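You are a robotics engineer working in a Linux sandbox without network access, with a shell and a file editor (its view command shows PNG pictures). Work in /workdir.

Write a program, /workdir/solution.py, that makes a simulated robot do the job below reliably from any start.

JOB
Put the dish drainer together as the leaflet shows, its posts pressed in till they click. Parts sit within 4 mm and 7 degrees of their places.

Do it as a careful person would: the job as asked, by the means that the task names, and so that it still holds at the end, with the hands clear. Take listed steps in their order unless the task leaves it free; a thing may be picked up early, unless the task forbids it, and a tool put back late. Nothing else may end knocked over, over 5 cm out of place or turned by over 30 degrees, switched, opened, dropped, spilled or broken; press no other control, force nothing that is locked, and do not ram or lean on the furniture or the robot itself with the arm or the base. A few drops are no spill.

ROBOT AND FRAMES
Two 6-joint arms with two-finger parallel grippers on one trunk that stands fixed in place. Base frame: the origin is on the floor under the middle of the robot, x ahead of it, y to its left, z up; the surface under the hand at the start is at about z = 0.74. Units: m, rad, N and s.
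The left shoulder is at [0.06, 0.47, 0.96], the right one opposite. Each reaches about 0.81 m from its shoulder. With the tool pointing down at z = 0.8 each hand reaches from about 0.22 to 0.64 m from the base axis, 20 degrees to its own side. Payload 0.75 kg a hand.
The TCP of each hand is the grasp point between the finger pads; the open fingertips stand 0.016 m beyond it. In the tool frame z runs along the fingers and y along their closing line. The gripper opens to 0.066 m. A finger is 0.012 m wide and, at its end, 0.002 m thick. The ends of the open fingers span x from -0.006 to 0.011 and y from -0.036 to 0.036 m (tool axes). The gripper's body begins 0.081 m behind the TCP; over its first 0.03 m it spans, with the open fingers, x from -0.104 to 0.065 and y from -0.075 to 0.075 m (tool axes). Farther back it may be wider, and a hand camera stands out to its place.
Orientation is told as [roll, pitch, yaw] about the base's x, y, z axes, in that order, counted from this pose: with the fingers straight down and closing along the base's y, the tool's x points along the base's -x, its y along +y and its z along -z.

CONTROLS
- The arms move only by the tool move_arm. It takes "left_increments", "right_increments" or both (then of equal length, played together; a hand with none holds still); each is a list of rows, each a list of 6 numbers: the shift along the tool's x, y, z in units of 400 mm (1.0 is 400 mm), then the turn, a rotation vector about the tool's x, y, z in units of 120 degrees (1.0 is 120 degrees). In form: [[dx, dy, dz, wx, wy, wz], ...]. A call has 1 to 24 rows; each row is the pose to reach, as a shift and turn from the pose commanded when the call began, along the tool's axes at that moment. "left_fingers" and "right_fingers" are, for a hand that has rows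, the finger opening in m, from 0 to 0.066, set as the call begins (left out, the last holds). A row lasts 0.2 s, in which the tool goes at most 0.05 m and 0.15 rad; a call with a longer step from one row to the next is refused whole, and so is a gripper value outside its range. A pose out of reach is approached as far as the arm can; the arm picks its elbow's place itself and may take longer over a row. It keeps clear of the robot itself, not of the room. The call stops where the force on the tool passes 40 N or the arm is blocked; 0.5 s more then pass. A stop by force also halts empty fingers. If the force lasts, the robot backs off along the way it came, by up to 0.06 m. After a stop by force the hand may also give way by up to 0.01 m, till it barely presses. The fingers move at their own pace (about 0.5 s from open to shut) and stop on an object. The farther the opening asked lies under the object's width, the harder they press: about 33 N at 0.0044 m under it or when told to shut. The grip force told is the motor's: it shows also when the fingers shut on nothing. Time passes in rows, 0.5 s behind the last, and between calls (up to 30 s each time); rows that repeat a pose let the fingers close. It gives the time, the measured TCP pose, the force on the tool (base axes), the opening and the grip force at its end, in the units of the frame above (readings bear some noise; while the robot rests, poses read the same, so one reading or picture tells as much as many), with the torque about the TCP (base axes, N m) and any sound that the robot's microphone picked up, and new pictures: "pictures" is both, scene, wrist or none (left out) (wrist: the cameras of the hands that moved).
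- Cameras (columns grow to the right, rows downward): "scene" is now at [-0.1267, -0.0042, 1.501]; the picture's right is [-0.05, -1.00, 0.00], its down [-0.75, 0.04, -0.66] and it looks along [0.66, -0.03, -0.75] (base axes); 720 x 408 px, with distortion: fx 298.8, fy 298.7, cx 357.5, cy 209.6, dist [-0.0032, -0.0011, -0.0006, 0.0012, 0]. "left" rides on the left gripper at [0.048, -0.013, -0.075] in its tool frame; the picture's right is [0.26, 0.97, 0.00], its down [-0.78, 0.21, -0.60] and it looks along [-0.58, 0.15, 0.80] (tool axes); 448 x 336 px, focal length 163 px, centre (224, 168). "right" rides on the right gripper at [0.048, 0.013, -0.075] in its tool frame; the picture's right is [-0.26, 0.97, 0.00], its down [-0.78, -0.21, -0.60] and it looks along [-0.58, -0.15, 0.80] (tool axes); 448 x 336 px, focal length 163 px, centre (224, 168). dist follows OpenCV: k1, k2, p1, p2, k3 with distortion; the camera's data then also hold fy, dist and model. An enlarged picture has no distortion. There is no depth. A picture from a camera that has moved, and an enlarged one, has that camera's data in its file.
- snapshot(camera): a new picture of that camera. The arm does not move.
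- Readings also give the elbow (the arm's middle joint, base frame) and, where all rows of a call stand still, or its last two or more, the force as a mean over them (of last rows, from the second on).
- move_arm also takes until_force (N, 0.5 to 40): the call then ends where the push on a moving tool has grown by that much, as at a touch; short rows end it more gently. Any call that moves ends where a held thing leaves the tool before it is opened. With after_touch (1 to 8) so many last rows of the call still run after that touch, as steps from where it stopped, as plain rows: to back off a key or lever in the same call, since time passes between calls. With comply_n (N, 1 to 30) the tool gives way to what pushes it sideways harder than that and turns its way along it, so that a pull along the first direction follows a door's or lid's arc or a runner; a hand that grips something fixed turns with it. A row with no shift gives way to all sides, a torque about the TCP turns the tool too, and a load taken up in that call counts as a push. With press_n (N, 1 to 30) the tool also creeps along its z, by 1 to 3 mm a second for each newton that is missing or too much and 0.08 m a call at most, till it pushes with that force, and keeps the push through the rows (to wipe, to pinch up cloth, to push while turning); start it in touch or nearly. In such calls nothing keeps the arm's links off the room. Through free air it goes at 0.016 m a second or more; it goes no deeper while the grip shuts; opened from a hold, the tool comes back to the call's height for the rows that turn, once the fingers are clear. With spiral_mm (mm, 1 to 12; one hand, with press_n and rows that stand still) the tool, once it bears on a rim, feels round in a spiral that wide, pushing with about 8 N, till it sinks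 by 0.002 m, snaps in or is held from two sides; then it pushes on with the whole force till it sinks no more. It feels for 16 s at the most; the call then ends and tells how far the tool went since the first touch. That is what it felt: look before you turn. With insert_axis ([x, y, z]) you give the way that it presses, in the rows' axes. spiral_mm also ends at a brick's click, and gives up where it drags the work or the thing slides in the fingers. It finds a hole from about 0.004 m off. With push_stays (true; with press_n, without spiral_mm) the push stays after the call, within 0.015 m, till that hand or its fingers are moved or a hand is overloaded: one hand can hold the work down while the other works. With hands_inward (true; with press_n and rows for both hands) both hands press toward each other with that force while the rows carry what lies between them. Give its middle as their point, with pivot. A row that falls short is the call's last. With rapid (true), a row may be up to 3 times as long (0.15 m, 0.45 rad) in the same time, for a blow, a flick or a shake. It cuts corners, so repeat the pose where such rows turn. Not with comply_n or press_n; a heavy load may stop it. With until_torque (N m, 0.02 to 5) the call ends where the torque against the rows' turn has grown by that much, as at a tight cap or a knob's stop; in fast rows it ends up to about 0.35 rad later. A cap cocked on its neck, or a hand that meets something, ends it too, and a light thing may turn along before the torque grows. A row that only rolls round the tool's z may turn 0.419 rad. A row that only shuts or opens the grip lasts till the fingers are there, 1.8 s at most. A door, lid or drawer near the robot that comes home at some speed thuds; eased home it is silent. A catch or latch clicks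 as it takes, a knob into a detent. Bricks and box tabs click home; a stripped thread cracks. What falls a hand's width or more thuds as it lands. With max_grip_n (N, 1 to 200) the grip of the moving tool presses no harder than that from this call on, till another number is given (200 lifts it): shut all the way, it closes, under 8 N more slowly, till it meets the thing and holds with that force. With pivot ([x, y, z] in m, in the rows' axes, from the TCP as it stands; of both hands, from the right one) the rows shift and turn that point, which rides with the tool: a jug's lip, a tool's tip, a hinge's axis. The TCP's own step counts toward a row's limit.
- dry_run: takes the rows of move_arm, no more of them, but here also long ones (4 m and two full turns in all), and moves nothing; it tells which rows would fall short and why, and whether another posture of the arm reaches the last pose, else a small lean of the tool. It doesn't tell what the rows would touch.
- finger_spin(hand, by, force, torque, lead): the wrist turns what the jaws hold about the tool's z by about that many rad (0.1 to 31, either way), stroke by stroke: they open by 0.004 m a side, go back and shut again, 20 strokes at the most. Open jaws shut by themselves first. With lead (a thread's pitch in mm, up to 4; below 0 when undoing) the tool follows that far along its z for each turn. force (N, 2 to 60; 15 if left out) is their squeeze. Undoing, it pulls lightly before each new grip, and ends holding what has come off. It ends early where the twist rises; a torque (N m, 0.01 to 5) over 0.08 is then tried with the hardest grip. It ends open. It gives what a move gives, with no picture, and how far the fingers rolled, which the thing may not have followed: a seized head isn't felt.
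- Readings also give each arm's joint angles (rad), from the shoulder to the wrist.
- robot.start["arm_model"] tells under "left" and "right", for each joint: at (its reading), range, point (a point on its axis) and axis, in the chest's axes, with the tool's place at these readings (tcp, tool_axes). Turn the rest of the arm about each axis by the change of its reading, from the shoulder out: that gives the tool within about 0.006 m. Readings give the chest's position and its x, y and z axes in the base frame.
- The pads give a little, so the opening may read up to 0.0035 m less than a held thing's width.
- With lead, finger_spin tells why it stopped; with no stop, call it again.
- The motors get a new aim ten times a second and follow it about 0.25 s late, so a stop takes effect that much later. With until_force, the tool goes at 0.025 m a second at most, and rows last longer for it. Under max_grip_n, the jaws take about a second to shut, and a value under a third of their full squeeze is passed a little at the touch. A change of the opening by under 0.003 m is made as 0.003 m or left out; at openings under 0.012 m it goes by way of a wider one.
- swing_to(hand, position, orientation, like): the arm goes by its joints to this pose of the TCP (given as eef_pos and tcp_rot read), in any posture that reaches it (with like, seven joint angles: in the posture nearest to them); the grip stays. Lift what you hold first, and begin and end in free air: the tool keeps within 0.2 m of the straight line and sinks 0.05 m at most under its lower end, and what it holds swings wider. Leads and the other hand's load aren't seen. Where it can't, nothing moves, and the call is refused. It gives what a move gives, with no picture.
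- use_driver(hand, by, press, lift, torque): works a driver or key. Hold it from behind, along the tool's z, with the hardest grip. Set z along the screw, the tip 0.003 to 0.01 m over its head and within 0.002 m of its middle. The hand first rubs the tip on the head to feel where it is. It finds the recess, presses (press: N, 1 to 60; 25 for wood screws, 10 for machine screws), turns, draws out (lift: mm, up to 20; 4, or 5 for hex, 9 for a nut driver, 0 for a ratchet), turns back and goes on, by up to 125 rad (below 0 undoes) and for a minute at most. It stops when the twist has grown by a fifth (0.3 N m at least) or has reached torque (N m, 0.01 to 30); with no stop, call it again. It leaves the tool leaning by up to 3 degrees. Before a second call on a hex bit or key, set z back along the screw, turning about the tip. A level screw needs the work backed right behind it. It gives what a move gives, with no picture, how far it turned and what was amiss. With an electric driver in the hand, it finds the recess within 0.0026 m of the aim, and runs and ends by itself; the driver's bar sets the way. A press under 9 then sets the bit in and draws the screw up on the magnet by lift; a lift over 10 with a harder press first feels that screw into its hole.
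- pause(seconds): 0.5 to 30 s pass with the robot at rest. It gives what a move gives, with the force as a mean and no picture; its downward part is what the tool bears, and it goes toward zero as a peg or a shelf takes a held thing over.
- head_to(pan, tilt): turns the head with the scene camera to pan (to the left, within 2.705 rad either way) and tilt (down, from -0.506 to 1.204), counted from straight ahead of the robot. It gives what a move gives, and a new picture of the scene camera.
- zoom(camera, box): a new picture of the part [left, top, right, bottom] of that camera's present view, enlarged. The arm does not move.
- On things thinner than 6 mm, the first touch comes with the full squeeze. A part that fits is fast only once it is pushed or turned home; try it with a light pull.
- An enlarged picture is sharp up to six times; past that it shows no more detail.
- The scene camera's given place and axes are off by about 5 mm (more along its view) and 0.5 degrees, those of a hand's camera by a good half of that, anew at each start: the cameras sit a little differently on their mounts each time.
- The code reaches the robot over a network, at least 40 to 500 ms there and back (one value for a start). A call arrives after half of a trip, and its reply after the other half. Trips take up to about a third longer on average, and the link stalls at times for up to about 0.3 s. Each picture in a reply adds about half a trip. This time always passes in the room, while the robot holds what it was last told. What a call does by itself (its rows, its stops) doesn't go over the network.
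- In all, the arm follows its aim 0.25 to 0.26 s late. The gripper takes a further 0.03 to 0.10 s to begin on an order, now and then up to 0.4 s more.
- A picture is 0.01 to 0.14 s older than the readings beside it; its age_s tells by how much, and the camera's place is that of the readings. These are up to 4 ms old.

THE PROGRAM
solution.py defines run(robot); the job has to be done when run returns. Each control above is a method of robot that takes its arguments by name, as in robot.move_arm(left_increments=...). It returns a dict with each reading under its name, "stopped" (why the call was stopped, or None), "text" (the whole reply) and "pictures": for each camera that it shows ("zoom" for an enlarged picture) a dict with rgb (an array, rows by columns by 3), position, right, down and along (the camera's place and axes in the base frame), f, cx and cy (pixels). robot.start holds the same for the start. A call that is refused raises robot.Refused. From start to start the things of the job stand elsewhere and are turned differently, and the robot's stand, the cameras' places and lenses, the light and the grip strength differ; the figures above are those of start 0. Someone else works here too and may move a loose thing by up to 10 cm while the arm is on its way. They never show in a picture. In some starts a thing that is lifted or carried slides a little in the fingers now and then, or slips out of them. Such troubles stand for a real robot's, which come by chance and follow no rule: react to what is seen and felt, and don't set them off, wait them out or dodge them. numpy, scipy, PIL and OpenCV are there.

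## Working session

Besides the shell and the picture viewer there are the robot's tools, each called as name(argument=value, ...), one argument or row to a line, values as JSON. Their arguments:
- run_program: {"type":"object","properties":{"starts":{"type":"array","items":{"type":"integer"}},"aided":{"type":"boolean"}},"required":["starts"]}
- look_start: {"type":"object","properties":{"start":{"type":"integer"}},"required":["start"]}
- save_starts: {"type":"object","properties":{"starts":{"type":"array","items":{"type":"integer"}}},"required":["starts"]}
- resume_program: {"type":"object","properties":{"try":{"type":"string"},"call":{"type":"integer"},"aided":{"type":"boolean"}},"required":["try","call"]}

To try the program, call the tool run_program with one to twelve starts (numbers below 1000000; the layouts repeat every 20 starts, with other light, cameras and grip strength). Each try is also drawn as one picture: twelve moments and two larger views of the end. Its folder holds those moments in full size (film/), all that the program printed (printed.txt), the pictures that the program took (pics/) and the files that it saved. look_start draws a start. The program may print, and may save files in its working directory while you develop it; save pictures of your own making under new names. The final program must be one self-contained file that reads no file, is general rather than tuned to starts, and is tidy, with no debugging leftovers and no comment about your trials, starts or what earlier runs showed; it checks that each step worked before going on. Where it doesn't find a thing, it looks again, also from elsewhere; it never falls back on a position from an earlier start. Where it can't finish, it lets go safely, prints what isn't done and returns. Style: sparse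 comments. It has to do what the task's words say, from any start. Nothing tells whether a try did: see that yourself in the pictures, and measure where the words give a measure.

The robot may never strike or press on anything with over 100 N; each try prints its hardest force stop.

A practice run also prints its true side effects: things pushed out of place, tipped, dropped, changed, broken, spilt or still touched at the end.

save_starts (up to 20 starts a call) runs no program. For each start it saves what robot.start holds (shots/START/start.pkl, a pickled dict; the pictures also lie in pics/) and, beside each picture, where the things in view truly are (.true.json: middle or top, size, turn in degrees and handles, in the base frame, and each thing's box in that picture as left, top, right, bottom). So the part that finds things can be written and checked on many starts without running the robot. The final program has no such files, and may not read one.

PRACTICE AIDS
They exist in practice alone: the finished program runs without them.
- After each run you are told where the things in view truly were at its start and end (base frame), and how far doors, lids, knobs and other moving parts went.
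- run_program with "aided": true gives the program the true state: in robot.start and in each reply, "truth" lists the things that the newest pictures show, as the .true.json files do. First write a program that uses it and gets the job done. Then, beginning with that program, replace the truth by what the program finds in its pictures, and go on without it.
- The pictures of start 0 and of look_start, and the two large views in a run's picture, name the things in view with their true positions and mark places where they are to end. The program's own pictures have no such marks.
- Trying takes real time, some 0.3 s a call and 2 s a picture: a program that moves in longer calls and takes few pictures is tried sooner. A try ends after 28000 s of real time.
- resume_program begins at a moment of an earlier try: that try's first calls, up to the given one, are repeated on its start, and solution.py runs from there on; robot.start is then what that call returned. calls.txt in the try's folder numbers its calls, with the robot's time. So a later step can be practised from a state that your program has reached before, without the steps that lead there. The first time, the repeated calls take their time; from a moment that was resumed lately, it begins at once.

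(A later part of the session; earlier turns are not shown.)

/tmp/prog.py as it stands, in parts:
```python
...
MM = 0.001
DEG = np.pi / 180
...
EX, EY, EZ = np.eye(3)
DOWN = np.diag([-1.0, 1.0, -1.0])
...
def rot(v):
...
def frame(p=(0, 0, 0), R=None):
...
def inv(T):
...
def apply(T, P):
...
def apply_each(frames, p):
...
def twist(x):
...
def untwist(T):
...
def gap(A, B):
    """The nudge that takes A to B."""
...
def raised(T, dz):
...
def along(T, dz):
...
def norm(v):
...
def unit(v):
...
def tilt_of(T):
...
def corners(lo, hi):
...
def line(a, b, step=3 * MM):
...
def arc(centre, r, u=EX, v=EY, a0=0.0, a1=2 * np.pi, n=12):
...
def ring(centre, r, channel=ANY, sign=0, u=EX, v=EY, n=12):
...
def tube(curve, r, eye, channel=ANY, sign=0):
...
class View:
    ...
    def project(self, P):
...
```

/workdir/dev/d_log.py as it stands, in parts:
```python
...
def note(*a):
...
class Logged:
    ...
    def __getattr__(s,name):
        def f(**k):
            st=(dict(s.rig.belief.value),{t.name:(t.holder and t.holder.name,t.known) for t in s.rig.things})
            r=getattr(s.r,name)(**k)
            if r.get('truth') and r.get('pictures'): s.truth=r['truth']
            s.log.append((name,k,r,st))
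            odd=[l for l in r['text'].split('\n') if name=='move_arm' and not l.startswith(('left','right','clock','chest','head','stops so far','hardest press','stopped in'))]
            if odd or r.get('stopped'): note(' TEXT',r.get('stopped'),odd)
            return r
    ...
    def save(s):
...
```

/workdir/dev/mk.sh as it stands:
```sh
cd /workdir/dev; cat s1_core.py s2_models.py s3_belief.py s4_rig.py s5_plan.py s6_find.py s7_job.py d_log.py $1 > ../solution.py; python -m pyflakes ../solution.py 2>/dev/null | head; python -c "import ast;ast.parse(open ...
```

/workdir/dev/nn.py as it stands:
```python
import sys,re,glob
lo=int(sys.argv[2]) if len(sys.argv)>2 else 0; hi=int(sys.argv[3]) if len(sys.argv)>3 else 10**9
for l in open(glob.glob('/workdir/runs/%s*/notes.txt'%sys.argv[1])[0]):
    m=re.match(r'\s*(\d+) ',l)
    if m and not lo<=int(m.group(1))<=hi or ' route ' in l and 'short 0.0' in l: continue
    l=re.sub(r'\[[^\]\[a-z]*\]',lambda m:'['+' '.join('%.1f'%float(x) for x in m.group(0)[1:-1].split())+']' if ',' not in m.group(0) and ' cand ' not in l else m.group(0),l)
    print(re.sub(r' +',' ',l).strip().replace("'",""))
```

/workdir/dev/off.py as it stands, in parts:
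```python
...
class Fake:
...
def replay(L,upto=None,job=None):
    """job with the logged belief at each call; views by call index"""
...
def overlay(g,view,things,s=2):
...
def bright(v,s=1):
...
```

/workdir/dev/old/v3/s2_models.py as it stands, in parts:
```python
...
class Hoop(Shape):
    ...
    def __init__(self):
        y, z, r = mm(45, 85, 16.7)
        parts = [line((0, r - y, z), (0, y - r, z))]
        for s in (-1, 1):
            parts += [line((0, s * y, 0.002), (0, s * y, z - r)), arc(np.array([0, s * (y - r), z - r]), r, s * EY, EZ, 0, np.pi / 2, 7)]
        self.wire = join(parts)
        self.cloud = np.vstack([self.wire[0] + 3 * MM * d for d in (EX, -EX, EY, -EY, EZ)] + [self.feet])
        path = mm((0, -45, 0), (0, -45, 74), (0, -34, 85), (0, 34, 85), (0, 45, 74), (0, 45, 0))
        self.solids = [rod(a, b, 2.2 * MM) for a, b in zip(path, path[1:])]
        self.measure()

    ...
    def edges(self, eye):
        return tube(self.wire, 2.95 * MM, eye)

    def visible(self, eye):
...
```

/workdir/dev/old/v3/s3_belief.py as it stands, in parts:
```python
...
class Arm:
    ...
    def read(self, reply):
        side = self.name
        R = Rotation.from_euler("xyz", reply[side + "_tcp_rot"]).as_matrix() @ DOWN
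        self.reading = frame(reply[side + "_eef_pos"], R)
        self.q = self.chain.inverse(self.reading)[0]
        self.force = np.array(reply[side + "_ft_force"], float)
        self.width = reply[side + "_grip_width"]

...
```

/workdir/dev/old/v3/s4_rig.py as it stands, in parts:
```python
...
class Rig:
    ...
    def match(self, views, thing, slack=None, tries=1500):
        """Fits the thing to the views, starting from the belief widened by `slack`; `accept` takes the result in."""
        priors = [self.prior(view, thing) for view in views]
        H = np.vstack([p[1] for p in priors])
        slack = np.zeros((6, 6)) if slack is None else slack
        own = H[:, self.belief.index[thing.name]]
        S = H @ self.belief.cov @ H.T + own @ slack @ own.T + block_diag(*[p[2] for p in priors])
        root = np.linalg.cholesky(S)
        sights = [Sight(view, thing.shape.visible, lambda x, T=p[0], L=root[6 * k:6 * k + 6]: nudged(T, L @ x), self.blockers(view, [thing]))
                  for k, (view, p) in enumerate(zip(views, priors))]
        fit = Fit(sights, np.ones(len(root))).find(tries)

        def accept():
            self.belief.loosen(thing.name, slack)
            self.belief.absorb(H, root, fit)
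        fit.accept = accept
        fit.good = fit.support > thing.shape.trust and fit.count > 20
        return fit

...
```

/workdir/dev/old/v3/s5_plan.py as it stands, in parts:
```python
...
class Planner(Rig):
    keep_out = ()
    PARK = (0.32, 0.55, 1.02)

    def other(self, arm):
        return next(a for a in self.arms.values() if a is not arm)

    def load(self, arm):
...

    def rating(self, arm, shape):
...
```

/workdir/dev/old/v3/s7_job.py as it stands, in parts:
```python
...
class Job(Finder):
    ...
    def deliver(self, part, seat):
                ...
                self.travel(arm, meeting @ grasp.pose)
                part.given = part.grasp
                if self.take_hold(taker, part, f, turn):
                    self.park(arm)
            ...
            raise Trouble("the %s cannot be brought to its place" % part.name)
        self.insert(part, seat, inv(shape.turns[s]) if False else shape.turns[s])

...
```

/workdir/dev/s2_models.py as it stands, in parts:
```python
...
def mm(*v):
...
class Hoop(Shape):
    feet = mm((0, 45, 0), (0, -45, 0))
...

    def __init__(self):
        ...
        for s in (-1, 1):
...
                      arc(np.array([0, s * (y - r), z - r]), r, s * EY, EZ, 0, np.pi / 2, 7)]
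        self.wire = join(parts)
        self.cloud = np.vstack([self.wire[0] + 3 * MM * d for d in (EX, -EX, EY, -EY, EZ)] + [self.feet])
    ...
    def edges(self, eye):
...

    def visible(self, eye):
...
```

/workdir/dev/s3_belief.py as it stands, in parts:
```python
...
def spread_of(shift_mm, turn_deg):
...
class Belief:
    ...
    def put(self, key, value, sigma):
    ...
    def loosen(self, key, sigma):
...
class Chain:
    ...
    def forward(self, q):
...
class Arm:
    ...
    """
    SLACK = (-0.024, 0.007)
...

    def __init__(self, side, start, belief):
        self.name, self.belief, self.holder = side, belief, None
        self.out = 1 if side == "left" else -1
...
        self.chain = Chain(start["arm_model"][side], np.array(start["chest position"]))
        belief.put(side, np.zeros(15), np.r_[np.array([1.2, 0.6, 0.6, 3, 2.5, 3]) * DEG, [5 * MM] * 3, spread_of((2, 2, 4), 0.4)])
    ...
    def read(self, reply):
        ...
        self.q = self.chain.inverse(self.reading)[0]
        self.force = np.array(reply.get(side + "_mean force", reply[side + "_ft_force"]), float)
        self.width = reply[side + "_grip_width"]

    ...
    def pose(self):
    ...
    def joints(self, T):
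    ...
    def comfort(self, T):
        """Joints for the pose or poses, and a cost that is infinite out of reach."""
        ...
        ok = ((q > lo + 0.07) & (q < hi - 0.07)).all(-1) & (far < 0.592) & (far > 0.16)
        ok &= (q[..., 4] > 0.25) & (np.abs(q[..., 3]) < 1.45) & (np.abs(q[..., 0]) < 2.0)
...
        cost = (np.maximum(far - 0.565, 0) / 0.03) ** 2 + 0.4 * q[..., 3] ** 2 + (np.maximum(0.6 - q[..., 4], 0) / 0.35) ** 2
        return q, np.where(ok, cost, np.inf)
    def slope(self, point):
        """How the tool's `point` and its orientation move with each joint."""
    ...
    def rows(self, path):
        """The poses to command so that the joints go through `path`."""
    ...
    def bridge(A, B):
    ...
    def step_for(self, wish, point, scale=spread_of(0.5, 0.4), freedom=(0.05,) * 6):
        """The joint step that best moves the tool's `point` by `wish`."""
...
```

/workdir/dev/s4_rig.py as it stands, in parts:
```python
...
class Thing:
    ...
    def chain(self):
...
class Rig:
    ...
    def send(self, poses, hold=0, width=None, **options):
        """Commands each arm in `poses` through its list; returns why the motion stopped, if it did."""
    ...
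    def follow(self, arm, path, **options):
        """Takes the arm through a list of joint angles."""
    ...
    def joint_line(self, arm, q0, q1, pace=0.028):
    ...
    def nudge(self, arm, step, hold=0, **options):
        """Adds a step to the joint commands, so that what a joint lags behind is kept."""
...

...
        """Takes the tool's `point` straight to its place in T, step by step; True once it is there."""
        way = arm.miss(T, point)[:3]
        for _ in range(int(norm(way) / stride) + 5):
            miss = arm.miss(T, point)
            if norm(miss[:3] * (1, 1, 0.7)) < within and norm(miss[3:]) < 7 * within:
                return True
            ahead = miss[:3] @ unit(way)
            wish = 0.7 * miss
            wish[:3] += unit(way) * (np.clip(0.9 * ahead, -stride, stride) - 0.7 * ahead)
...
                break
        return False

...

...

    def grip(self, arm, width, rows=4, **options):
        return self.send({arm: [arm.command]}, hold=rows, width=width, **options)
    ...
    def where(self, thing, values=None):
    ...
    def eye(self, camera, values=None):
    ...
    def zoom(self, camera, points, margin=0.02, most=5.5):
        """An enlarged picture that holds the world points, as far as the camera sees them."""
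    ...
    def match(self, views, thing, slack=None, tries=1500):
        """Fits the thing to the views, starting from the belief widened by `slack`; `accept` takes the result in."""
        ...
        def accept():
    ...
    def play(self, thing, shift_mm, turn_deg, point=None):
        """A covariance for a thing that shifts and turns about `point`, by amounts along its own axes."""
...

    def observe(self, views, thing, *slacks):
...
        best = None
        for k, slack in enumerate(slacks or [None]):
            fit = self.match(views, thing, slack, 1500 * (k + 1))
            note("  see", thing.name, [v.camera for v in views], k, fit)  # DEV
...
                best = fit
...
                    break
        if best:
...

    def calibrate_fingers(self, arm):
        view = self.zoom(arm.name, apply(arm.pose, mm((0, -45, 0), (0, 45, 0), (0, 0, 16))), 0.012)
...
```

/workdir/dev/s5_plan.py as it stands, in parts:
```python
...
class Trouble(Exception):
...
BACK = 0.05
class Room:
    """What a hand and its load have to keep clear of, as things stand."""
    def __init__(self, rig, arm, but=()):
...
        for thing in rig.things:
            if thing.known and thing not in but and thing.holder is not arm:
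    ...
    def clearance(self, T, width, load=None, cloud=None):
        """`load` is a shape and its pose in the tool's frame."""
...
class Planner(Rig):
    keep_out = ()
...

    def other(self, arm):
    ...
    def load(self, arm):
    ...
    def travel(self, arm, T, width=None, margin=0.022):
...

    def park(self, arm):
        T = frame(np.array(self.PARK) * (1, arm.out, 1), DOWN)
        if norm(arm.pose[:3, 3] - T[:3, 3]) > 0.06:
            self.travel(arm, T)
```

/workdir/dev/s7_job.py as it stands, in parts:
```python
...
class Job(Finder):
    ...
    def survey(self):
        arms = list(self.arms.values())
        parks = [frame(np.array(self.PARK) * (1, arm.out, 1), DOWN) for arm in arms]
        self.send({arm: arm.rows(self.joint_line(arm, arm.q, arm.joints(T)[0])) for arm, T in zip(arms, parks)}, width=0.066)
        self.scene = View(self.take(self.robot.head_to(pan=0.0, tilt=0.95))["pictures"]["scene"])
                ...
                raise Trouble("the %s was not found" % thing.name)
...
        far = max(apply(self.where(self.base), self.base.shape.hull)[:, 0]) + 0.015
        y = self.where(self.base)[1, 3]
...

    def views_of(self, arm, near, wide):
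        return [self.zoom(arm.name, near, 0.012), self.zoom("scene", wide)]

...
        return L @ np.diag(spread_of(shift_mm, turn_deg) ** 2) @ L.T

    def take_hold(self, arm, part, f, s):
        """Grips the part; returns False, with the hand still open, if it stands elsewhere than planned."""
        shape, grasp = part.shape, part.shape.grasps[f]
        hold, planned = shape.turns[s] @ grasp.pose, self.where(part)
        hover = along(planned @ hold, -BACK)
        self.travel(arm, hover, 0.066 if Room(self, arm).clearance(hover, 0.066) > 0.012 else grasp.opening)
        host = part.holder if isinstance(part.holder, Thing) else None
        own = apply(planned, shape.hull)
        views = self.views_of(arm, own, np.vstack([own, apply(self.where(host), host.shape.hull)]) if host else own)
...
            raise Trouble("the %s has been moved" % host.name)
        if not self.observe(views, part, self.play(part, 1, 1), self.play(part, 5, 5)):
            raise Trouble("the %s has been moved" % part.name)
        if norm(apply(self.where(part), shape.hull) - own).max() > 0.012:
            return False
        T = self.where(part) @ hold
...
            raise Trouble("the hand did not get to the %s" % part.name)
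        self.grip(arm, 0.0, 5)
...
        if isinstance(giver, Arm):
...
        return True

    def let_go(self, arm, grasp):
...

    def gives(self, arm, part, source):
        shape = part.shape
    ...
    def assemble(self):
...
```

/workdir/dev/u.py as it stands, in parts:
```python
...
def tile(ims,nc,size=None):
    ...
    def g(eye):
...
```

```bash
cd /workdir/dev; python - <<'EOF'
import re
def sub(f,a,b):
    s=open(f).read(); assert s.count(a)==1,(f,a,s.count(a)); open(f,'w').write(s.replace(a,b))
# models
sub('s2_models.py','''    feet = mm((0, 45, 0), (0, -45, 0))
    trust = 0.4
''','''    feet = mm((0, 45, 0), (0, -45, 0))
    trust = 0.52
''')
sub('s2_models.py','''            parts += [line((0, s * y, 0.002), (0, s * y, z - r)), arc(np.array([0, s * (y - r), z - r]), r, s * EY, EZ, 0, np.pi / 2, 7)]
''','''            parts += [line((0, s * y, 0.001), (0, s * y, 0.03), 2 * MM), line((0, s * y, 0.03), (0, s * y, z - r)),
                      arc(np.array([0, s * (y - r), z - r]), r, s * EY, EZ, 0, np.pi / 2, 7)]
''')
sub('s2_models.py','''        return tube(self.wire, 2.95 * MM, eye)
''','''        ends = np.vstack([ring(foot, 2.95 * MM, n=10) for foot in self.feet])
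        return np.vstack([tube(self.wire, 2.95 * MM, eye), ends[(ends[:, 6:9] * unit((eye - ends[:, :3]) * (1, 1, 0))).sum(1) > 0.5]])
''')
# arm
sub('s3_belief.py','''    SLACK = (-0.024, 0.007)
''','''    SLACK = (-0.024, 0.007)
    STIFFNESS = np.array([200, 300, 200, 50, 90, 15])
''')
sub('s3_belief.py','''        self.out = 1 if side == "left" else -1
''','''        self.out = 1 if side == "left" else -1
        self.wall = 0.595 if side == "left" else 0.7
''')
sub('s3_belief.py','''        self.force = np.array(reply[side + "_ft_force"], float)
''','''        self.force = np.array(reply.get(side + "_mean force", reply[side + "_ft_force"]), float)
''')
sub('s3_belief.py','''(np.abs(q[..., 0]) < 2.0)
''','''(np.abs(q[..., 0]) < 2.0)
        ok &= self.out * apply_each(T, -self.chain.hand * EZ)[..., 1] < self.wall - 0.085
''')
s=open('s4_rig.py').read()
a=s.index('    def glide('); b=s.index('    def grip(')
s=s[:a]+'''    def glide(self, arm, T, point=np.zeros(3), stride=0.015, within=0.003):
        """Takes the tool's `point` straight to its place in T, step by step; True once it is there."""
        way = arm.miss(T, point)[:3]
        for _ in range(int(norm(way) / stride) + 5):
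            miss = arm.miss(T, point)
            if norm(miss[:3] * (1, 1, 0.7)) < within and norm(miss[3:]) < 7 * within:
                return True
            ahead = miss[:3] @ unit(way)
            wish = 0.7 * miss
            wish[:3] += unit(way) * (np.clip(0.9 * ahead, -stride, stride) - 0.7 * ahead)
            if self.nudge(arm, arm.step_for(wish, point)) or -arm.force @ unit(way) > 14:
                note("  glide blocked", arm.force)  # DEV
                break
        return False

    def push(self, arm, point, force):
        """Adds to the commands what makes the tool's `point` push with `force` more."""
        step = arm.slope(point)[:3].T @ force / arm.STIFFNESS
        return self.send({arm: arm.bridge(arm.command, arm.chain.forward(arm.q + arm.lead + step))}, hold=2)

    def relax(self, arm):
        self.follow(arm, [arm.q])

'''+s[b:]
a=s.index('    def observe('); b=s.index('    def calibrate_fingers(')
s=s[:a]+'''    def observe(self, views, thing, *slacks):
        """Updates the thing from the views, allowing it ever more play till it fits well."""
        best = None
        for k, slack in enumerate(slacks or [None]):
            fit = self.match(views, thing, slack, 1500 * (k + 1))
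            note("  see", thing.name, [v.camera for v in views], k, fit)  # DEV
            if fit.count > 20 and fit.support > (best.support + 0.03 if best else thing.shape.trust):
                best = fit
                if fit.support > thing.shape.trust + 0.14:
                    break
        if best:
            best.accept()
        return best is not None

'''+s[b:]
s=s.replace('''        fit.good = fit.support > thing.shape.trust and fit.count > 20
''','')
open('s4_rig.py','w').write(s)
sub('s5_plan.py','PARK = (0.32, 0.55, 1.02)','PARK = (0.32, 0.46, 1.02)')
sub('s5_plan.py','''        clouds, self.flats = [], list(rig.keep_out)
''','''        clouds, self.flats = [], list(rig.keep_out) + [np.array([[0, -a.out, 0, a.wall]]) for a in rig.arms.values()]
''')

s=open('s7_job.py').read()
s=s.replace('''        far = max(apply(''','''        left = self.arms["left"]
        left.wall = max(left.wall, apply(self.where(self.hoop_board), self.hoop_board.shape.hull)[:, 1].max() + 0.07)
        far = max(apply(''')
a=s.index('    def take_hold('); b=s.index('    def gives(')
s=s[:a]+'''    def grip_play(self, part, shift_mm, turn_deg):
        """A covariance for a held part that moves about the pads, by amounts along the tool's axes."""
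        L = np.eye(6)
        L[:3, 3:] = np.cross(np.eye(3), self.belief.value[part.name][:3, 3] - part.grasp.pad).T
        return L @ np.diag(spread_of(shift_mm, turn_deg) ** 2) @ L.T

    def take_hold(self, arm, part, f, s):
        """Grips the part; returns False, with the hand still open, if it stands elsewhere than planned."""
        shape, grasp = part.shape, part.shape.grasps[f]
        hold, planned = shape.turns[s] @ grasp.pose, self.where(part)
        hover = along(planned @ hold, -BACK)
        self.travel(arm, hover, 0.066 if Room(self, arm).clearance(hover, 0.066) > 0.012 else grasp.opening)
        host = part.holder if isinstance(part.holder, Thing) else None
        own = apply(planned, shape.hull)
        views = self.views_of(arm, own, np.vstack([own, apply(self.where(host), host.shape.hull)]) if host else own)
        if host and not self.observe(views[1:], host, self.play(host, (0.5, 0.5, 0), (0, 0, 0.2)), self.play(host, (4, 4, 0), (0, 0, 2))):
            raise Trouble("the %s has been moved" % host.name)
        if not self.observe(views, part, self.play(part, 1, 1), self.play(part, 5, 5)):
            raise Trouble("the %s has been moved" % part.name)
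        if norm(apply(self.where(part), shape.hull) - own).max() > 0.012:
            return False
        T = self.where(part) @ hold
        self.grip(arm, grasp.opening, 2)
        self.glide(arm, along(T, -0.025), grasp.pad)
        self.glide(arm, T, grasp.pad, 0.009, 0.002)
        miss = arm.miss(T, grasp.pad)
        if norm(miss[:3]) > 5 * MM:
            raise Trouble("the hand did not get to the %s" % part.name)
        self.grip(arm, 0.0, 5)
        note("  grip %.1f" % (arm.width / MM), miss[:3] / MM, miss[3:] / DEG)  # DEV
        giver, pad = part.holder, frame(grasp.pad)
        off = untwist(inv(arm.pose @ pad) @ T @ pad) * (1, 0, 1, 0, 1, 0)
        self.put(part, arm.pose @ pad @ twist(off) @ inv(hold @ pad), np.zeros(6), arm)
        given, part.grasp = part.grasp, grasp
        self.belief.loosen(part.name, self.grip_play(part, (1.2, 0.5, 1.2), 2.0))
        if isinstance(giver, Arm):
            self.let_go(giver, given)
        return True

    def let_go(self, arm, grasp):
        self.relax(arm)
        self.grip(arm, grasp.opening, 3)
        self.glide(arm, along(arm.pose, -BACK), grasp.pad, 0.02, 0.006)

    def draw_out(self, part, rise):
        arm = part.holder
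        self.relax(arm)
        self.glide(arm, frame(rise * self.where(part)[:3, 2]) @ arm.pose, self.foot(part), 0.012, 0.004)
        part.seat = None

    def foot(self, part):
        return self.belief.value[part.name][:3, 3]

    def seat_pose(self, seat):
        return self.where(seat.host) @ seat.pose

    def standing(self, part, seat):
        """How far the part is off its seat: sideways at its foot, in height, and in tilt."""
        D = inv(self.seat_pose(seat)) @ self.where(part)
        ends = part.shape.hull[part.shape.hull[:, 2] < 4 * MM] if part.shape.folds < 4 else np.zeros((1, 3))
        side = min(norm((apply(D, ends) - apply(turn, ends))[:, :2]).max() for turn in part.shape.turns)
        return side, D[2, 3], tilt_of(D)

    def look_at_seat(self, part, seat):
        host = seat.host
        near = np.vstack([apply(self.where(part), part.shape.hull), apply(self.seat_pose(seat), corners(mm(-45, -55, 15), mm(45, 55, 15)))])
        views = self.views_of(part.holder, near, near)
        if not self.observe(views, host, self.play(host, (0.5, 0.5, 0.1), (0, 0, 0.2)), self.play(host, (4, 4, 0.1), (0, 0, 1.5))):
            raise Trouble("the %s has been moved" % host.name)
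        if not self.observe(views, part, self.grip_play(part, (0.5, 0.2, 0.5), 1.0), self.grip_play(part, (4, 0.5, 4), (5, 8, 5)),
                            self.grip_play(part, (6, 0.5, 6), (12, 20, 8))):
            raise Trouble("the %s is not seen in the hand" % part.name)
        note("  standing", np.array(self.standing(part, seat)) / (MM, MM, DEG))  # DEV

    def tool_for(self, part, seat, turn, height):
        return self.seat_pose(seat) @ frame(height * EZ) @ turn @ inv(self.belief.value[part.name])

    def feed(self, part, seat, turn):
        """Lowers the part onto its seat's mouth, steering its foot; True once it has sunk in."""
        arm, borne = part.holder, 0
        span = 0.0 if part.shape.folds > 2 else norm(part.shape.feet[:, :2]).max()
        steer = spread_of(0.3, (4, 4, 0.3 * MM / max(span, 0.003) / DEG))
        for k in range(30):
            foot = self.foot(part)
            miss = arm.miss(self.tool_for(part, seat, turn, seat.depth), foot)
            over, off, bears = -miss[2], norm(miss[:2]) + span * abs(miss[5]), arm.force[2] > 4.5
            note("  feed over %.1f off %.1f" % (over / MM, off / MM), miss[:2] / MM, miss[3:] / DEG, arm.force, arm.lead * 1e3)  # DEV
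            if over < -0.0045:
                return True
            borne += bears
            if borne > 9:
                break
            if bears and borne == 3:
                self.look_at_seat(part, seat)
                continue
            step = (1.0 if bears else 0.45) * arm.step_for(miss * (1, 1, 0, 1, 1, 1), foot, steer * (1, 1, 20, 1, 1, 1), (2e-3, 1e-5, 1e-5, 0.02, 0.02, 0.02))
            if not bears and (over < 0 or off < 1.2 * MM + 0.25 * over + 0.1 * MM * k):
                step += arm.step_for(np.r_[-1.5 * MM * EZ, 0, 0, 0], foot)
            if self.nudge(arm, step, 2):
                break
        return False

    def sink(self, part, seat, turn):
        """Lowers the part in its seat till it is borne."""
        arm = part.holder
        self.relax(arm)
        for _ in range(int(seat.depth / 0.005) + 8):
            miss = arm.miss(self.tool_for(part, seat, turn, 0.0), self.foot(part))
            note("  sink h %.1f" % (-miss[2] / MM), miss[:2] / MM, miss[3:] / DEG, arm.force)  # DEV
            if arm.force[2] > (5 if -miss[2] < 0.004 else 9) or miss[2] > 0.004:
                break
            wish = 0.4 * miss
            wish[2] = np.clip(0.6 * miss[2], -0.008, -0.002)
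            if self.nudge(arm, arm.step_for(wish, self.foot(part)), 2):
                break

    def press(self, part, seat):
        """Pushes the held post down till it clicks."""
        arm, clicks = part.holder, self.clicks
        for _ in range(10):
            if self.clicks > clicks or norm(arm.force) > 33 or self.push(arm, self.foot(part), -4 * EZ):
                break
            note("  press", np.array(self.standing(part, seat)) / (MM, MM, DEG), arm.force, arm.lead * 1e3)  # DEV
        return self.clicks > clicks

    def insert(self, part, seat, turn):
        arm = part.holder
        self.travel(arm, self.tool_for(part, seat, turn, seat.depth + 0.018))
        for attempt in range(6):
            self.look_at_seat(part, seat)
            self.glide(arm, self.tool_for(part, seat, turn, seat.depth + 0.008), self.foot(part), 0.008, 0.002)
            if self.feed(part, seat, turn):
                self.look_at_seat(part, seat)
                if self.standing(part, seat)[1] < seat.depth - 0.003:
                    break
            self.relax(arm)
            self.glide(arm, raised(arm.pose, 0.014), self.foot(part))
        else:
            raise Trouble("the %s does not go in" % part.name)
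        self.sink(part, seat, turn)
        if part in self.posts:
            part.clicked = self.press(part, seat)
        self.put(part, self.where(part), spread_of(1.2, 1.5), seat.host)
        part.seat = seat
        self.let_go(arm, part.grasp)
        own = apply(self.where(part), part.shape.hull)
        self.observe(self.views_of(arm, own, own), part, self.play(part, 1, 1), self.play(part, 4, 4))
        note("PLACED", part.name, attempt, np.array(self.standing(part, seat)) / (MM, MM, DEG))  # DEV

'''+s[b:]
s=s.replace("                part.given = part.grasp\n","").replace("inv(shape.turns[s]) if False else shape.turns[s]","shape.turns[s]")
open('s7_job.py','w').write(s)
sub('d_log.py',"not l.startswith(('left','right','clock','chest','head'))","not l.startswith(('left','right','clock','chest','head','stops so far','hardest press','stopped in'))")
EOF
sh mk.sh
```

```text
(no output)
```

run_program(
  starts=[14],
)

```text
start 14: the program ran to its end; ended at 215 s after 121 calls; force stops 0; side effects: drainer hoop is still touched; picture: runs/015_start14/film.png
truly, at the start (base frame, m): drainer base middle [0.43, 0.015, 0.753], turned -90.0 degrees; plate hoop middle [0.393, 0.427, 0.794], turned -97.0 degrees; plate hoop middle [0.389, 0.391, 0.794], turned -97.0 degrees; plate hoop middle [0.384, 0.355, 0.794], turned -97.0 degrees; plate hoop middle [0.38, 0.319, 0.794], turned -97.0 degrees; plate hoop middle [0.376, 0.284, 0.794], turned -97.0 degrees; plate hoop middle [0.371, 0.248, 0.794], turned -97.0 degrees; teal cutlery cup middle [0.324, -0.407, 0.79], turned -102.0 degrees; cup divider middle [0.399, -0.217, 0.8], turned -89.0 degrees; cup divider middle [0.347, -0.218, 0.8], turned -89.0 degrees; yellow sponge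 dish middle [0.43, -0.308, 0.763], turned 8.0 degrees; teal glass post middle [0.504, -0.218, 0.807], turned -89.0 degrees; teal glass post middle [0.505, -0.274, 0.807], turned -89.0 degrees; teal glass post middle [0.506, -0.33, 0.807], turned -89.0 degrees; teal glass post middle [0.507, -0.386, 0.807], turned -89.0 degrees; hoop board middle [0.382, 0.337, 0.758], turned -97.0 degrees
truly, at the end (base frame, m): drainer base middle [0.43, 0.015, 0.753], turned -90.0 degrees; plate hoop middle [0.393, 0.427, 0.794], turned -97.0 degrees; plate hoop middle [0.389, 0.391, 0.794], turned -97.0 degrees; plate hoop middle [0.384, 0.355, 0.794], turned -97.0 degrees; plate hoop middle [0.38, 0.319, 0.794], turned -97.0 degrees; plate hoop middle [0.396, 0.054, 0.815], turned 92.0 degrees; plate hoop middle [0.387, -0.02, 0.757], turned 146.0 degrees; teal cutlery cup middle [0.324, -0.407, 0.79], turned -102.0 degrees; cup divider middle [0.399, -0.217, 0.8], turned -89.0 degrees; cup divider middle [0.347, -0.218, 0.8], turned -89.0 degrees; yellow sponge dish middle [0.43, -0.308, 0.763], turned 8.0 degrees; teal glass post middle [0.504, -0.218, 0.807], turned -89.0 degrees; teal glass post middle [0.505, -0.274, 0.807], turned -89.0 degrees; teal glass post middle [0.506, -0.33, 0.807], turned -89.0 degrees; teal glass post middle [0.507, -0.386, 0.807], turned -89.0 degrees; drainer leaflet middle [0.72, 0.088, 0.873], turned -101.0 degrees
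  89 PLACED hoop 1 1 [ 8.23 -4.17  6.97]
 121 ERROR ine 1802, in main
    def main(job): job.assemble()
                   ~~~~~~~~~~~~^^
  File "solution.py", line 1771, in assemble
    (self.deliver if isinstance(part.holder, Arm) else self.fetch)(part, seat)
    ~~~~~~~~~~~~~~~~~~~~~~~~~~~~~~~~~~~~~~~~~~~~~~~~~~~~~~~~~~~~~~^^^^^^^^^^^^
  File "solution.py", line 1750, in deliver
    self.insert(part, seat, shape.turns[s])
    ~~~~~~~~~~~^^^^^^^^^^^^^^^^^^^^^^^^^^^^
  File "solution.py", line 1686, in insert
    self.look_at_seat(part, seat)
    ~~~~~~~~~~~~~~~~~^^^^^^^^^^^^
  File "solution.py", line 1625, in look_at_seat
    raise Trouble("the %s is not seen in the hand" % part.name)
<run_path>.Trouble: the hoop 2 is not seen in the hand

 121 cpu 31 calls 122
```

```bash
cd /workdir; python dev/nn.py 015 32 | cut -c1-170; cat dev/v1.py
```

```text
32 FETCH hoop 1 left [0.08 inf] lean 12 [0.0 -2.1 89.5]
36 see hoop board [scene] 0 s0.75 n299 x0.6
36 see hoop 1 [left, scene] 0 s0.71 n258 x1.2
43 grip 3.0 [-0.1 0.2 -0.2] [0.1 -0.1 0.0]
51 see base [left, scene] 0 s0.85 n872 x1.4
51 see hoop 1 [left, scene] 0 s0.63 n170 x1.5
51 see hoop 1 [left, scene] 1 s0.58 n173 x1.3
51 see hoop 1 [left, scene] 2 s0.61 n179 x1.4
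51 standing [2.3 38.0 1.5]
53 feed over 7.6 off 1.5 [0.4 -1.4] [-0.1 -0.2 0.0] [-1.7 4.1 0.5] [3.9 8.8 -9.7 -0.8 2.4 5.8]
54 feed over 7.0 off 1.5 [0.7 -1.2] [-0.1 -0.3 0.1] [-2.9 4.6 0.1] [4.3 8.9 -6.6 -2.3 -3.6 8.1]
55 feed over 4.6 off 0.7 [-0.1 -0.7] [-0.1 -0.1 -0.1] [-2.4 4.0 0.4] [3.0 6.1 -4.9 1.7 -3.4 3.9]
56 feed over 1.7 off 0.9 [0.8 -0.2] [-0.1 -0.1 -0.1] [-3.0 5.1 0.2] [1.0 5.0 -6.0 3.1 -2.4 1.2]
57 feed over 0.8 off 1.1 [0.3 1.0] [0.0 0.0 -0.1] [-2.3 3.4 -0.2] [0.6 6.3 -2.9 2.5 -2.2 0.1]
58 feed over 0.7 off 2.4 [-0.3 2.3] [0.2 0.1 -0.0] [0.2 -0.6 0.8] [0.1 6.6 2.4 1.6 -2.3 -0.1]
59 feed over -0.3 off 1.8 [-0.2 1.7] [0.1 0.1 0.1] [-0.3 0.4 0.3] [0.7 6.8 -1.2 -0.1 3.7 1.1]
60 feed over -2.7 off 0.8 [0.3 0.8] [-0.1 0.0 -0.0] [-1.5 2.1 0.3] [0.2 5.9 -2.2 0.1 4.3 -0.3]
61 feed over -3.2 off 0.7 [0.3 0.7] [-0.1 0.0 -0.0] [-1.0 2.2 0.1] [0.3 8.7 -2.0 -0.9 3.5 0.1]
62 feed over -7.1 off 2.0 [0.0 -2.0] [-0.6 -0.0 -0.1] [-2.0 3.1 -0.2] [0.7 4.7 -2.8 3.2 0.3 -1.4]
64 see base [left, scene] 0 s0.84 n707 x1.0
64 see hoop 1 [left, scene] 0 s0.26 n149 x1.3
64 see hoop 1 [left, scene] 1 s0.69 n120 x2.5
64 standing [19.6 15.4 12.1]
69 see base [left, scene] 0 s0.83 n772 x1.2
69 see hoop 1 [left, scene] 0 s0.46 n116 x2.0
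69 see hoop 1 [left, scene] 1 s0.54 n103 x1.4
69 see hoop 1 [left, scene] 2 s0.54 n104 x0.8
69 standing [25.7 30.1 17.6]
72 feed over 7.8 off 1.5 [-1.4 -0.4] [-0.1 0.4 -0.0] [-2.4 2.3 0.4] [-2.0 7.0 -2.8 6.0 1.3 -2.6]
73 feed over 7.4 off 1.6 [-1.5 -0.2] [-0.1 0.4 -0.0] [1.3 -1.6 0.6] [-2.0 7.3 0.3 8.4 -1.0 -3.6]
74 feed over 3.2 off 0.7 [-0.3 -0.5] [-0.5 -0.1 -0.1] [-2.9 3.3 -0.1] [-1.9 -3.8 12.7 7.8 -11.1 -5.3]
75 feed over -4.4 off 2.6 [1.8 -1.7] [-0.8 -0.5 -0.1] [-3.9 4.9 -0.5] [-2.2 -0.2 6.0 6.1 -6.1 -6.6]
76 feed over -7.4 off 1.5 [1.1 -0.9] [-0.6 -0.5 -0.1] [0.0 -0.3 0.9] [-1.4 3.6 6.7 3.8 -4.8 -5.5]
78 see base [left, scene] 0 s0.83 n753 x1.0
78 see hoop 1 [left, scene] 0 s0.35 n121 x1.6
78 see hoop 1 [left, scene] 1 s0.52 n164 x2.4
78 see hoop 1 [left, scene] 2 s0.55 n97 x1.9
78 standing [50.7 6.8 29.9]
79 sink h 6.1 [-42.6 -9.7] [-6.4 29.3 4.8] [-0.6 -0.2 0.4]
80 sink h 5.2 [-22.5 -3.5] [-2.6 18.5 3.6] [-5.5 6.0 -0.7]
81 sink h 3.3 [-14.6 -2.5] [-1.1 11.9 2.8] [-6.3 6.3 -0.5]
82 sink h -4.2 [-6.7 -3.2] [-0.3 7.0 1.4] [-7.1 6.6 -0.1]
89 see hoop 1 [left, scene] 0 s0.14 n244 x0.7
89 see hoop 1 [left, scene] 1 s0.14 n232 x0.8
89 PLACED hoop 1 1 [8.2 -4.2 7.0]
89 FETCH hoop 2 left [0.77 inf] lean 17 [0.9 -2.1 89.4]
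93 see hoop board [scene] 0 s0.74 n307 x0.8
93 see hoop 2 [left, scene] 0 s0.73 n258 x0.8
100 grip 3.0 [-0.7 1.3 -0.7] [0.1 -0.0 0.3]
108 see base [left, scene] 0 s0.86 n800 x0.8
108 see hoop 2 [left, scene] 0 s0.60 n160 x4.2
108 see hoop 2 [left, scene] 1 s0.55 n127 x1.9
108 see hoop 2 [left, scene] 2 s0.58 n160 x1.0
108 standing [16.5 39.5 8.8]
111 feed over 9.0 off 1.3 [1.1 0.3] [-0.4 0.0 0.2] [3.1 -5.6 -1.5] [-4.8 -29.8 7.4 6.9 -10.5 -3.7]
112 feed over 6.3 off 1.6 [0.6 -1.3] [-0.3 0.0 -0.2] [-0.4 0.5 0.7] [-2.6 9.3 -1.8 5.1 -2.6 -6.0]
113 feed over 3.5 off 2.4 [0.9 -2.0] [-0.6 -0.1 -0.2] [-2.3 2.4 0.5] [-3.1 6.3 0.4 9.5 -8.4 -11.4]
114 feed over 4.0 off 1.2 [-0.1 -1.0] [-0.4 0.1 -0.2] [-1.0 1.5 0.3] [-3.2 5.6 2.2 12.2 -8.7 -14.2]
115 feed over 1.4 off 1.2 [0.8 -0.5] [-0.4 0.0 0.3] [-2.0 2.2 0.5] [-2.6 4.7 2.4 5.1 -9.7 -1.1]
116 feed over -1.2 off 0.6 [0.4 -0.0] [-0.4 0.0 0.3] [-1.6 1.7 0.6] [-2.4 4.0 3.4 3.3 -8.2 2.5]
117 feed over -1.9 off 1.6 [-0.7 1.2] [-0.1 0.2 0.2] [0.1 -0.4 1.2] [-2.1 7.9 3.1 1.2 -3.0 4.3]
118 feed over -3.5 off 1.6 [-1.3 0.4] [-0.1 0.1 -0.3] [0.6 -0.6 1.2] [-1.4 7.2 4.7 5.3 -3.2 -5.7]
119 feed over -5.2 off 1.3 [-1.0 0.2] [-0.2 0.1 -0.3] [0.9 -0.6 1.3] [-1.4 7.9 2.5 7.1 0.3 -9.0]
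121 see base [left, scene] 0 s0.83 n690 x1.0
121 see hoop 2 [left, scene] 0 s0.32 n163 x1.5
121 see hoop 2 [left, scene] 1 s0.41 n153 x1.8
121 see hoop 2 [left, scene] 2 s0.23 n147 x0.5
121 ERROR ine 1802, in main
def main(job): job.assemble()
~~~~~~~~~~~~^^
File "solution.py", line 1771, in assemble
(self.deliver if isinstance(part.holder, Arm) else self.fetch)(part, seat)
~~~~~~~~~~~~~~~~~~~~~~~~~~~~~~~~~~~~~~~~~~~~~~~~~~~~~~~~~~~~~~^^^^^^^^^^^^
File "solution.py", line 1750, in deliver
self.insert(part, seat, shape.turns[s])
~~~~~~~~~~~^^^^^^^^^^^^^^^^^^^^^^^^^^^^
File "solution.py", line 1686, in insert
self.look_at_seat(part, seat)
~~~~~~~~~~~~~~~~~^^^^^^^^^^^^
File "solution.py", line 1625, in look_at_seat
raise Trouble("the %s is not seen in the hand" % part.name)
<run_path>.Trouble: the hoop 2 is not seen in the hand

121 cpu 31 calls 122
# v1.py run thing[,thing] view_index...   (belief as at the first move after the view)
from off import *
L=load(sys.argv[1]); names=sys.argv[2].split(','); ims=[]
for a in sys.argv[3:]:
    i=int(a.split(':')[0]); g,V=replay(L,i)
    j=next((k for k in range(i+1,len(L)) if L[k][0]!='zoom'),len(L)-1); g.belief.value.update(L[j][3][0])
    by={t.name:t for t in g.things}; by.update(g.arms)
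    for name,(h,kn) in L[j][3][1].items(): by[name].holder=by.get(h); by[name].known=kn
    ts=[t for t in g.things if t.name in names]
    if ':' in a:
        x,y,w=map(int,a.split(':')[1:]); s=max(1,600//w); im=overlay(g,V[i],ts,s)[y*s:(y+w*2//3)*s,x*s:(x+w)*s]
    else: im=overlay(g,V[i],ts,1)
    ims.append(im)
save('v',tile(ims,2))
```

```bash
cd /workdir; cat > dev/v3.py <<'EOF'
# v3.py run things idx... : raw | overlay, cropped round the last thing
from off import *
L=load(sys.argv[1]); names=sys.argv[2].split(','); ims=[]
for a in sys.argv[3:]:
    i=int(a); g,V=replay(L,i)
    j=next((k for k in range(i+1,len(L)) if L[k][0]!='zoom'),len(L)-1); g.belief.value.update(L[j][3][0])
    by={t.name:t for t in g.things}; by.update(g.arms)
    for name,(h,kn) in L[j][3][1].items(): by[name].holder=by.get(h); by[name].known=kn
    ts=[by[n] for n in names]; v=V[i]; v.pose=g.eye(v.camera)
    uv=v.project(apply(g.where(ts[-1]),ts[-1].shape.hull)); lo=np.clip(uv.min(0)-35,0,None).astype(int); hi=np.minimum(uv.max(0)+35,(v.w,v.h)).astype(int)
    s=3; cut=lambda im: im[lo[1]*s:hi[1]*s,lo[0]*s:hi[0]*s]
    k=min(1,480/((hi-lo).max()*s)) if len(sys.argv)>5 else min(1,700/((hi-lo).max()*s))
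    ims+=[cv2.resize(cut(x),None,fx=k,fy=k,interpolation=cv2.INTER_AREA) for x in (bright(v,s),overlay(g,v,ts,s))]
save('v',tile(ims,4 if len(ims)>4 else 2))
EOF
cd dev; python v3.py 015 "base,hoop 1" 50 51 63 64
```

```text
(no output)
```

View /workdir/pics/v.png

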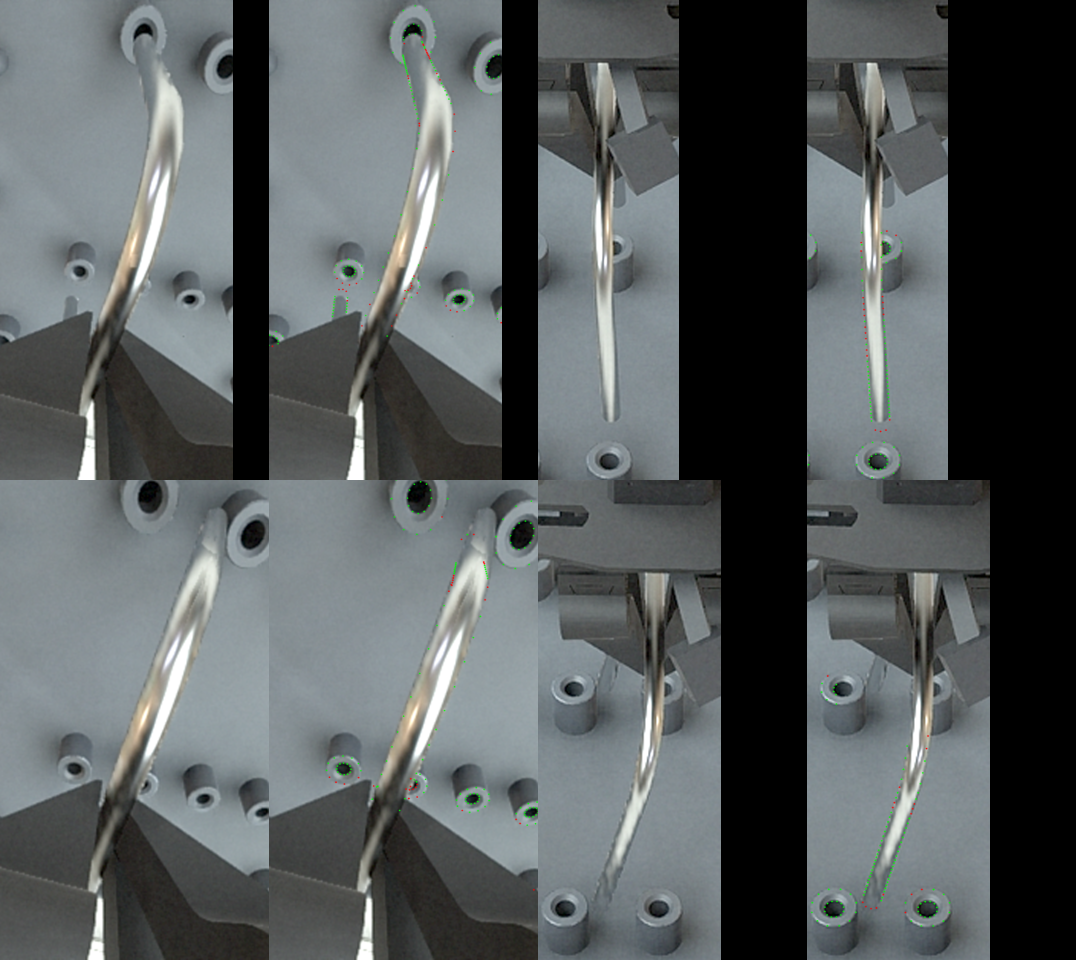

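```bash
cd /workdir/dev; cat > ed.py <<'EOF'
def sub(f,a,b):
    f='/workdir/dev/'+f; s=open(f).read(); assert s.count(a)==1,(f,a,s.count(a)); open(f,'w').write(s.replace(a,b))
def between(f,a,b,new):
    f='/workdir/dev/'+f; s=open(f).read(); i=s.index(a); j=s.index(b,i) if b else len(s); open(f,'w').write(s[:i]+new+s[j:])
EOF
python - <<'EOF'
from ed import *
between('s5_plan.py','    def park(',None,'''    def parking(self, arm):
        return frame(np.array(self.PARK) * (1, arm.out, 1), DOWN)

    def aimed(self, arm, eye, target):
        """The easiest pose that has the hand's camera at `eye`, looking past the fingers at `target`."""
        ray, way = unit(np.array([-0.12, 0, 1])), unit(target - eye)
        R = Rotation.align_vectors([way], [ray])[0].as_matrix()
        poses = np.array([frame(eye, rot(a * way) @ R) @ frame(-arm.mount[:3, 3]) for a in np.arange(12) * np.pi / 6])
        q, cost = arm.comfort(poses)
        cost = cost + 0.3 * q[:, 5] ** 2
        return poses[cost.argmin()] if np.isfinite(cost.min()) else None

    def go(self, arm, T):
        if norm(arm.pose[:3, 3] - T[:3, 3]) > 0.04 or norm(gap(arm.pose, T)[3:]) > 0.15:
            self.travel(arm, T)
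''')
sub('s7_job.py',"parks = [frame(np.array(self.PARK) * (1, arm.out, 1), DOWN) for arm in arms]\n        self.send({arm: arm.rows(self.joint_line(arm, arm.q, arm.joints(T)[0])) for arm, T in zip(arms, parks)}, width=0.066)",
 "self.send({arm: arm.rows(self.joint_line(arm, arm.q, arm.joints(self.parking(arm))[0])) for arm in arms}, width=0.066)")
sub('s7_job.py','''    def views_of(self, arm, near, wide):
        return [self.zoom(arm.name, near, 0.012), self.zoom("scene", wide)]
''','''    def park(self, arm):
        """Takes the hand aside, to where its camera sees the base from the side."""
        x, y, z = self.where(self.base)[:3, 3]
        T = self.aimed(arm, np.array([min(x - 0.08, 0.38), np.clip(y + arm.out * 0.36, -0.42, 0.42), 1.03]), np.array([x, y, z + 0.03]))
        self.go(arm, self.parking(arm) if T is None else T)

    def views_of(self, arm, near, wide):
        return [self.zoom(arm.name, near, 0.012), self.zoom("scene", wide)]
''')
sub('s7_job.py','''        views = self.views_of(part.holder, near, near)
''','''        views = self.views_of(part.holder, near, near) + [self.zoom(self.other(part.holder).name, near)]
''')
sub('s7_job.py','''                if self.standing(part, seat)[1] < seat.depth - 0.003:
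''','''                side, height, tilt = self.standing(part, seat)
                if side < 0.004 and height < seat.depth - 0.003 and tilt < 7 * DEG:
''')
EOF
cat > x5.py <<'EOF'

def main(job):
    job.steps=job.steps[:1]; job.steps[0]=(job.steps[0][0],job.steps[0][1][3:])
    job.assemble()
EOF
sh mk.sh x5.py; python - <<'EOF'
from off import *
for s in (14,0,5,9):
    st=pickle.load(open('/workdir/shots/%d/start.pkl'%s,'rb')); g=Job(Fake(st))
    for b in ((.43,.015),(.53,0),(.37,.12)):
      for arm in g.arms.values():
        x,y=b; T=g.aimed(arm,np.array([min(x-.08,.38),np.clip(y+arm.out*.36,-.42,.42),1.03]),np.array([x,y,.77]))
        if s==14: print(b,arm.name,None if T is None else (T[:3,3],arm.joints(T)))
EOF
```

```text
(0.43, 0.015) left (array([0.4 , 0.33, 0.97]), (array([-0.06,  0.07,  2.09,  1.05,  1.24, -0.42]), np.float64(0.35397705925091866)))
(0.43, 0.015) right (array([ 0.4 , -0.3 ,  0.97]), (array([ 0.03,  0.07,  2.09,  1.08,  1.17, -0.38]), np.float64(0.3532621023046716)))
(0.53, 0) left (array([0.44, 0.32, 0.97]), (array([-0.05,  0.1 ,  2.1 ,  1.19,  1.1 , -0.22]), np.float64(0.3521319643046944)))
(0.53, 0) right (array([ 0.43, -0.32,  0.97]), (array([-0.05,  0.1 ,  2.1 ,  1.19,  1.1 , -0.22]), np.float64(0.3520454566568033)))
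(0.37, 0.12) left (array([0.34, 0.35, 1.  ]), (array([-0.07, -0.25,  2.24,  0.84,  1.21, -1.22]), np.float64(0.31540394411569833)))
(0.37, 0.12) right (array([ 0.34, -0.18,  0.99]), (array([ 0.46, -0.06,  2.15,  1.1 ,  0.85, -0.59]), np.float64(0.3395307537922532)))
```

run_program(
  starts=[14],
)

```text
start 14: the program ran to its end; ended at 244 s after 153 calls; force stops 0; side effects: drainer hoop is still touched; picture: runs/016_start14/film.png
truly, at the start (base frame, m): drainer base middle [0.43, 0.015, 0.753], turned -90.0 degrees; plate hoop middle [0.393, 0.427, 0.794], turned -97.0 degrees; plate hoop middle [0.389, 0.391, 0.794], turned -97.0 degrees; plate hoop middle [0.384, 0.355, 0.794], turned -97.0 degrees; plate hoop middle [0.38, 0.319, 0.794], turned -97.0 degrees; plate hoop middle [0.376, 0.284, 0.794], turned -97.0 degrees; plate hoop middle [0.371, 0.248, 0.794], turned -97.0 degrees; teal cutlery cup middle [0.324, -0.407, 0.79], turned -102.0 degrees; cup divider middle [0.399, -0.217, 0.8], turned -89.0 degrees; cup divider middle [0.347, -0.218, 0.8], turned -89.0 degrees; yellow sponge dish middle [0.43, -0.308, 0.763], turned 8.0 degrees; teal glass post middle [0.504, -0.218, 0.807], turned -89.0 degrees; teal glass post middle [0.505, -0.274, 0.807], turned -89.0 degrees; teal glass post middle [0.506, -0.33, 0.807], turned -89.0 degrees; teal glass post middle [0.507, -0.386, 0.807], turned -89.0 degrees; hoop board middle [0.382, 0.337, 0.758], turned -97.0 degrees
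truly, at the end (base frame, m): drainer base middle [0.43, 0.015, 0.753], turned -90.0 degrees; plate hoop middle [0.393, 0.426, 0.794], turned -97.0 degrees; plate hoop middle [0.388, 0.391, 0.794], turned -97.0 degrees; plate hoop middle [0.384, 0.355, 0.794], turned -97.0 degrees; plate hoop middle [0.38, 0.319, 0.794], turned -97.0 degrees; plate hoop middle [0.396, 0.054, 0.809], turned 91.0 degrees; plate hoop middle [0.398, 0.008, 0.792], turned 90.0 degrees; teal cutlery cup middle [0.324, -0.407, 0.79], turned -102.0 degrees; cup divider middle [0.399, -0.217, 0.8], turned -89.0 degrees; cup divider middle [0.347, -0.218, 0.8], turned -89.0 degrees; yellow sponge dish middle [0.43, -0.308, 0.763], turned 8.0 degrees; teal glass post middle [0.504, -0.218, 0.807], turned -89.0 degrees; teal glass post middle [0.505, -0.274, 0.807], turned -89.0 degrees; teal glass post middle [0.506, -0.33, 0.807], turned -89.0 degrees; teal glass post middle [0.507, -0.386, 0.807], turned -89.0 degrees; post board middle [0.421, -0.305, 0.754], turned -89.0 degrees
 116 PLACED hoop 1 2 [ 0.59 -0.58  0.13]
 153 ERROR ~^^^^^
  File "solution.py", line 1845, in main
    job.assemble()
    ~~~~~~~~~~~~^^
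  File "solution.py", line 1788, in assemble
    (self.deliver if isinstance(part.holder, Arm) else self.fetch)(part, seat)
    ~~~~~~~~~~~~~~~~~~~~~~~~~~~~~~~~~~~~~~~~~~~~~~~~~~~~~~~~~~~~~~^^^^^^^^^^^^
  File "solution.py", line 1767, in deliver
    self.insert(part, seat, shape.turns[s])
    ~~~~~~~~~~~^^^^^^^^^^^^^^^^^^^^^^^^^^^^
  File "solution.py", line 1702, in insert
    self.look_at_seat(part, seat)
    ~~~~~~~~~~~~~~~~~^^^^^^^^^^^^
  File "solution.py", line 1641, in look_at_seat
    raise Trouble("the %s is not seen in the hand" % part.name)
<run_path>.Trouble: the hoop 2 is not seen in the hand

 153 cpu 35 calls 154
```

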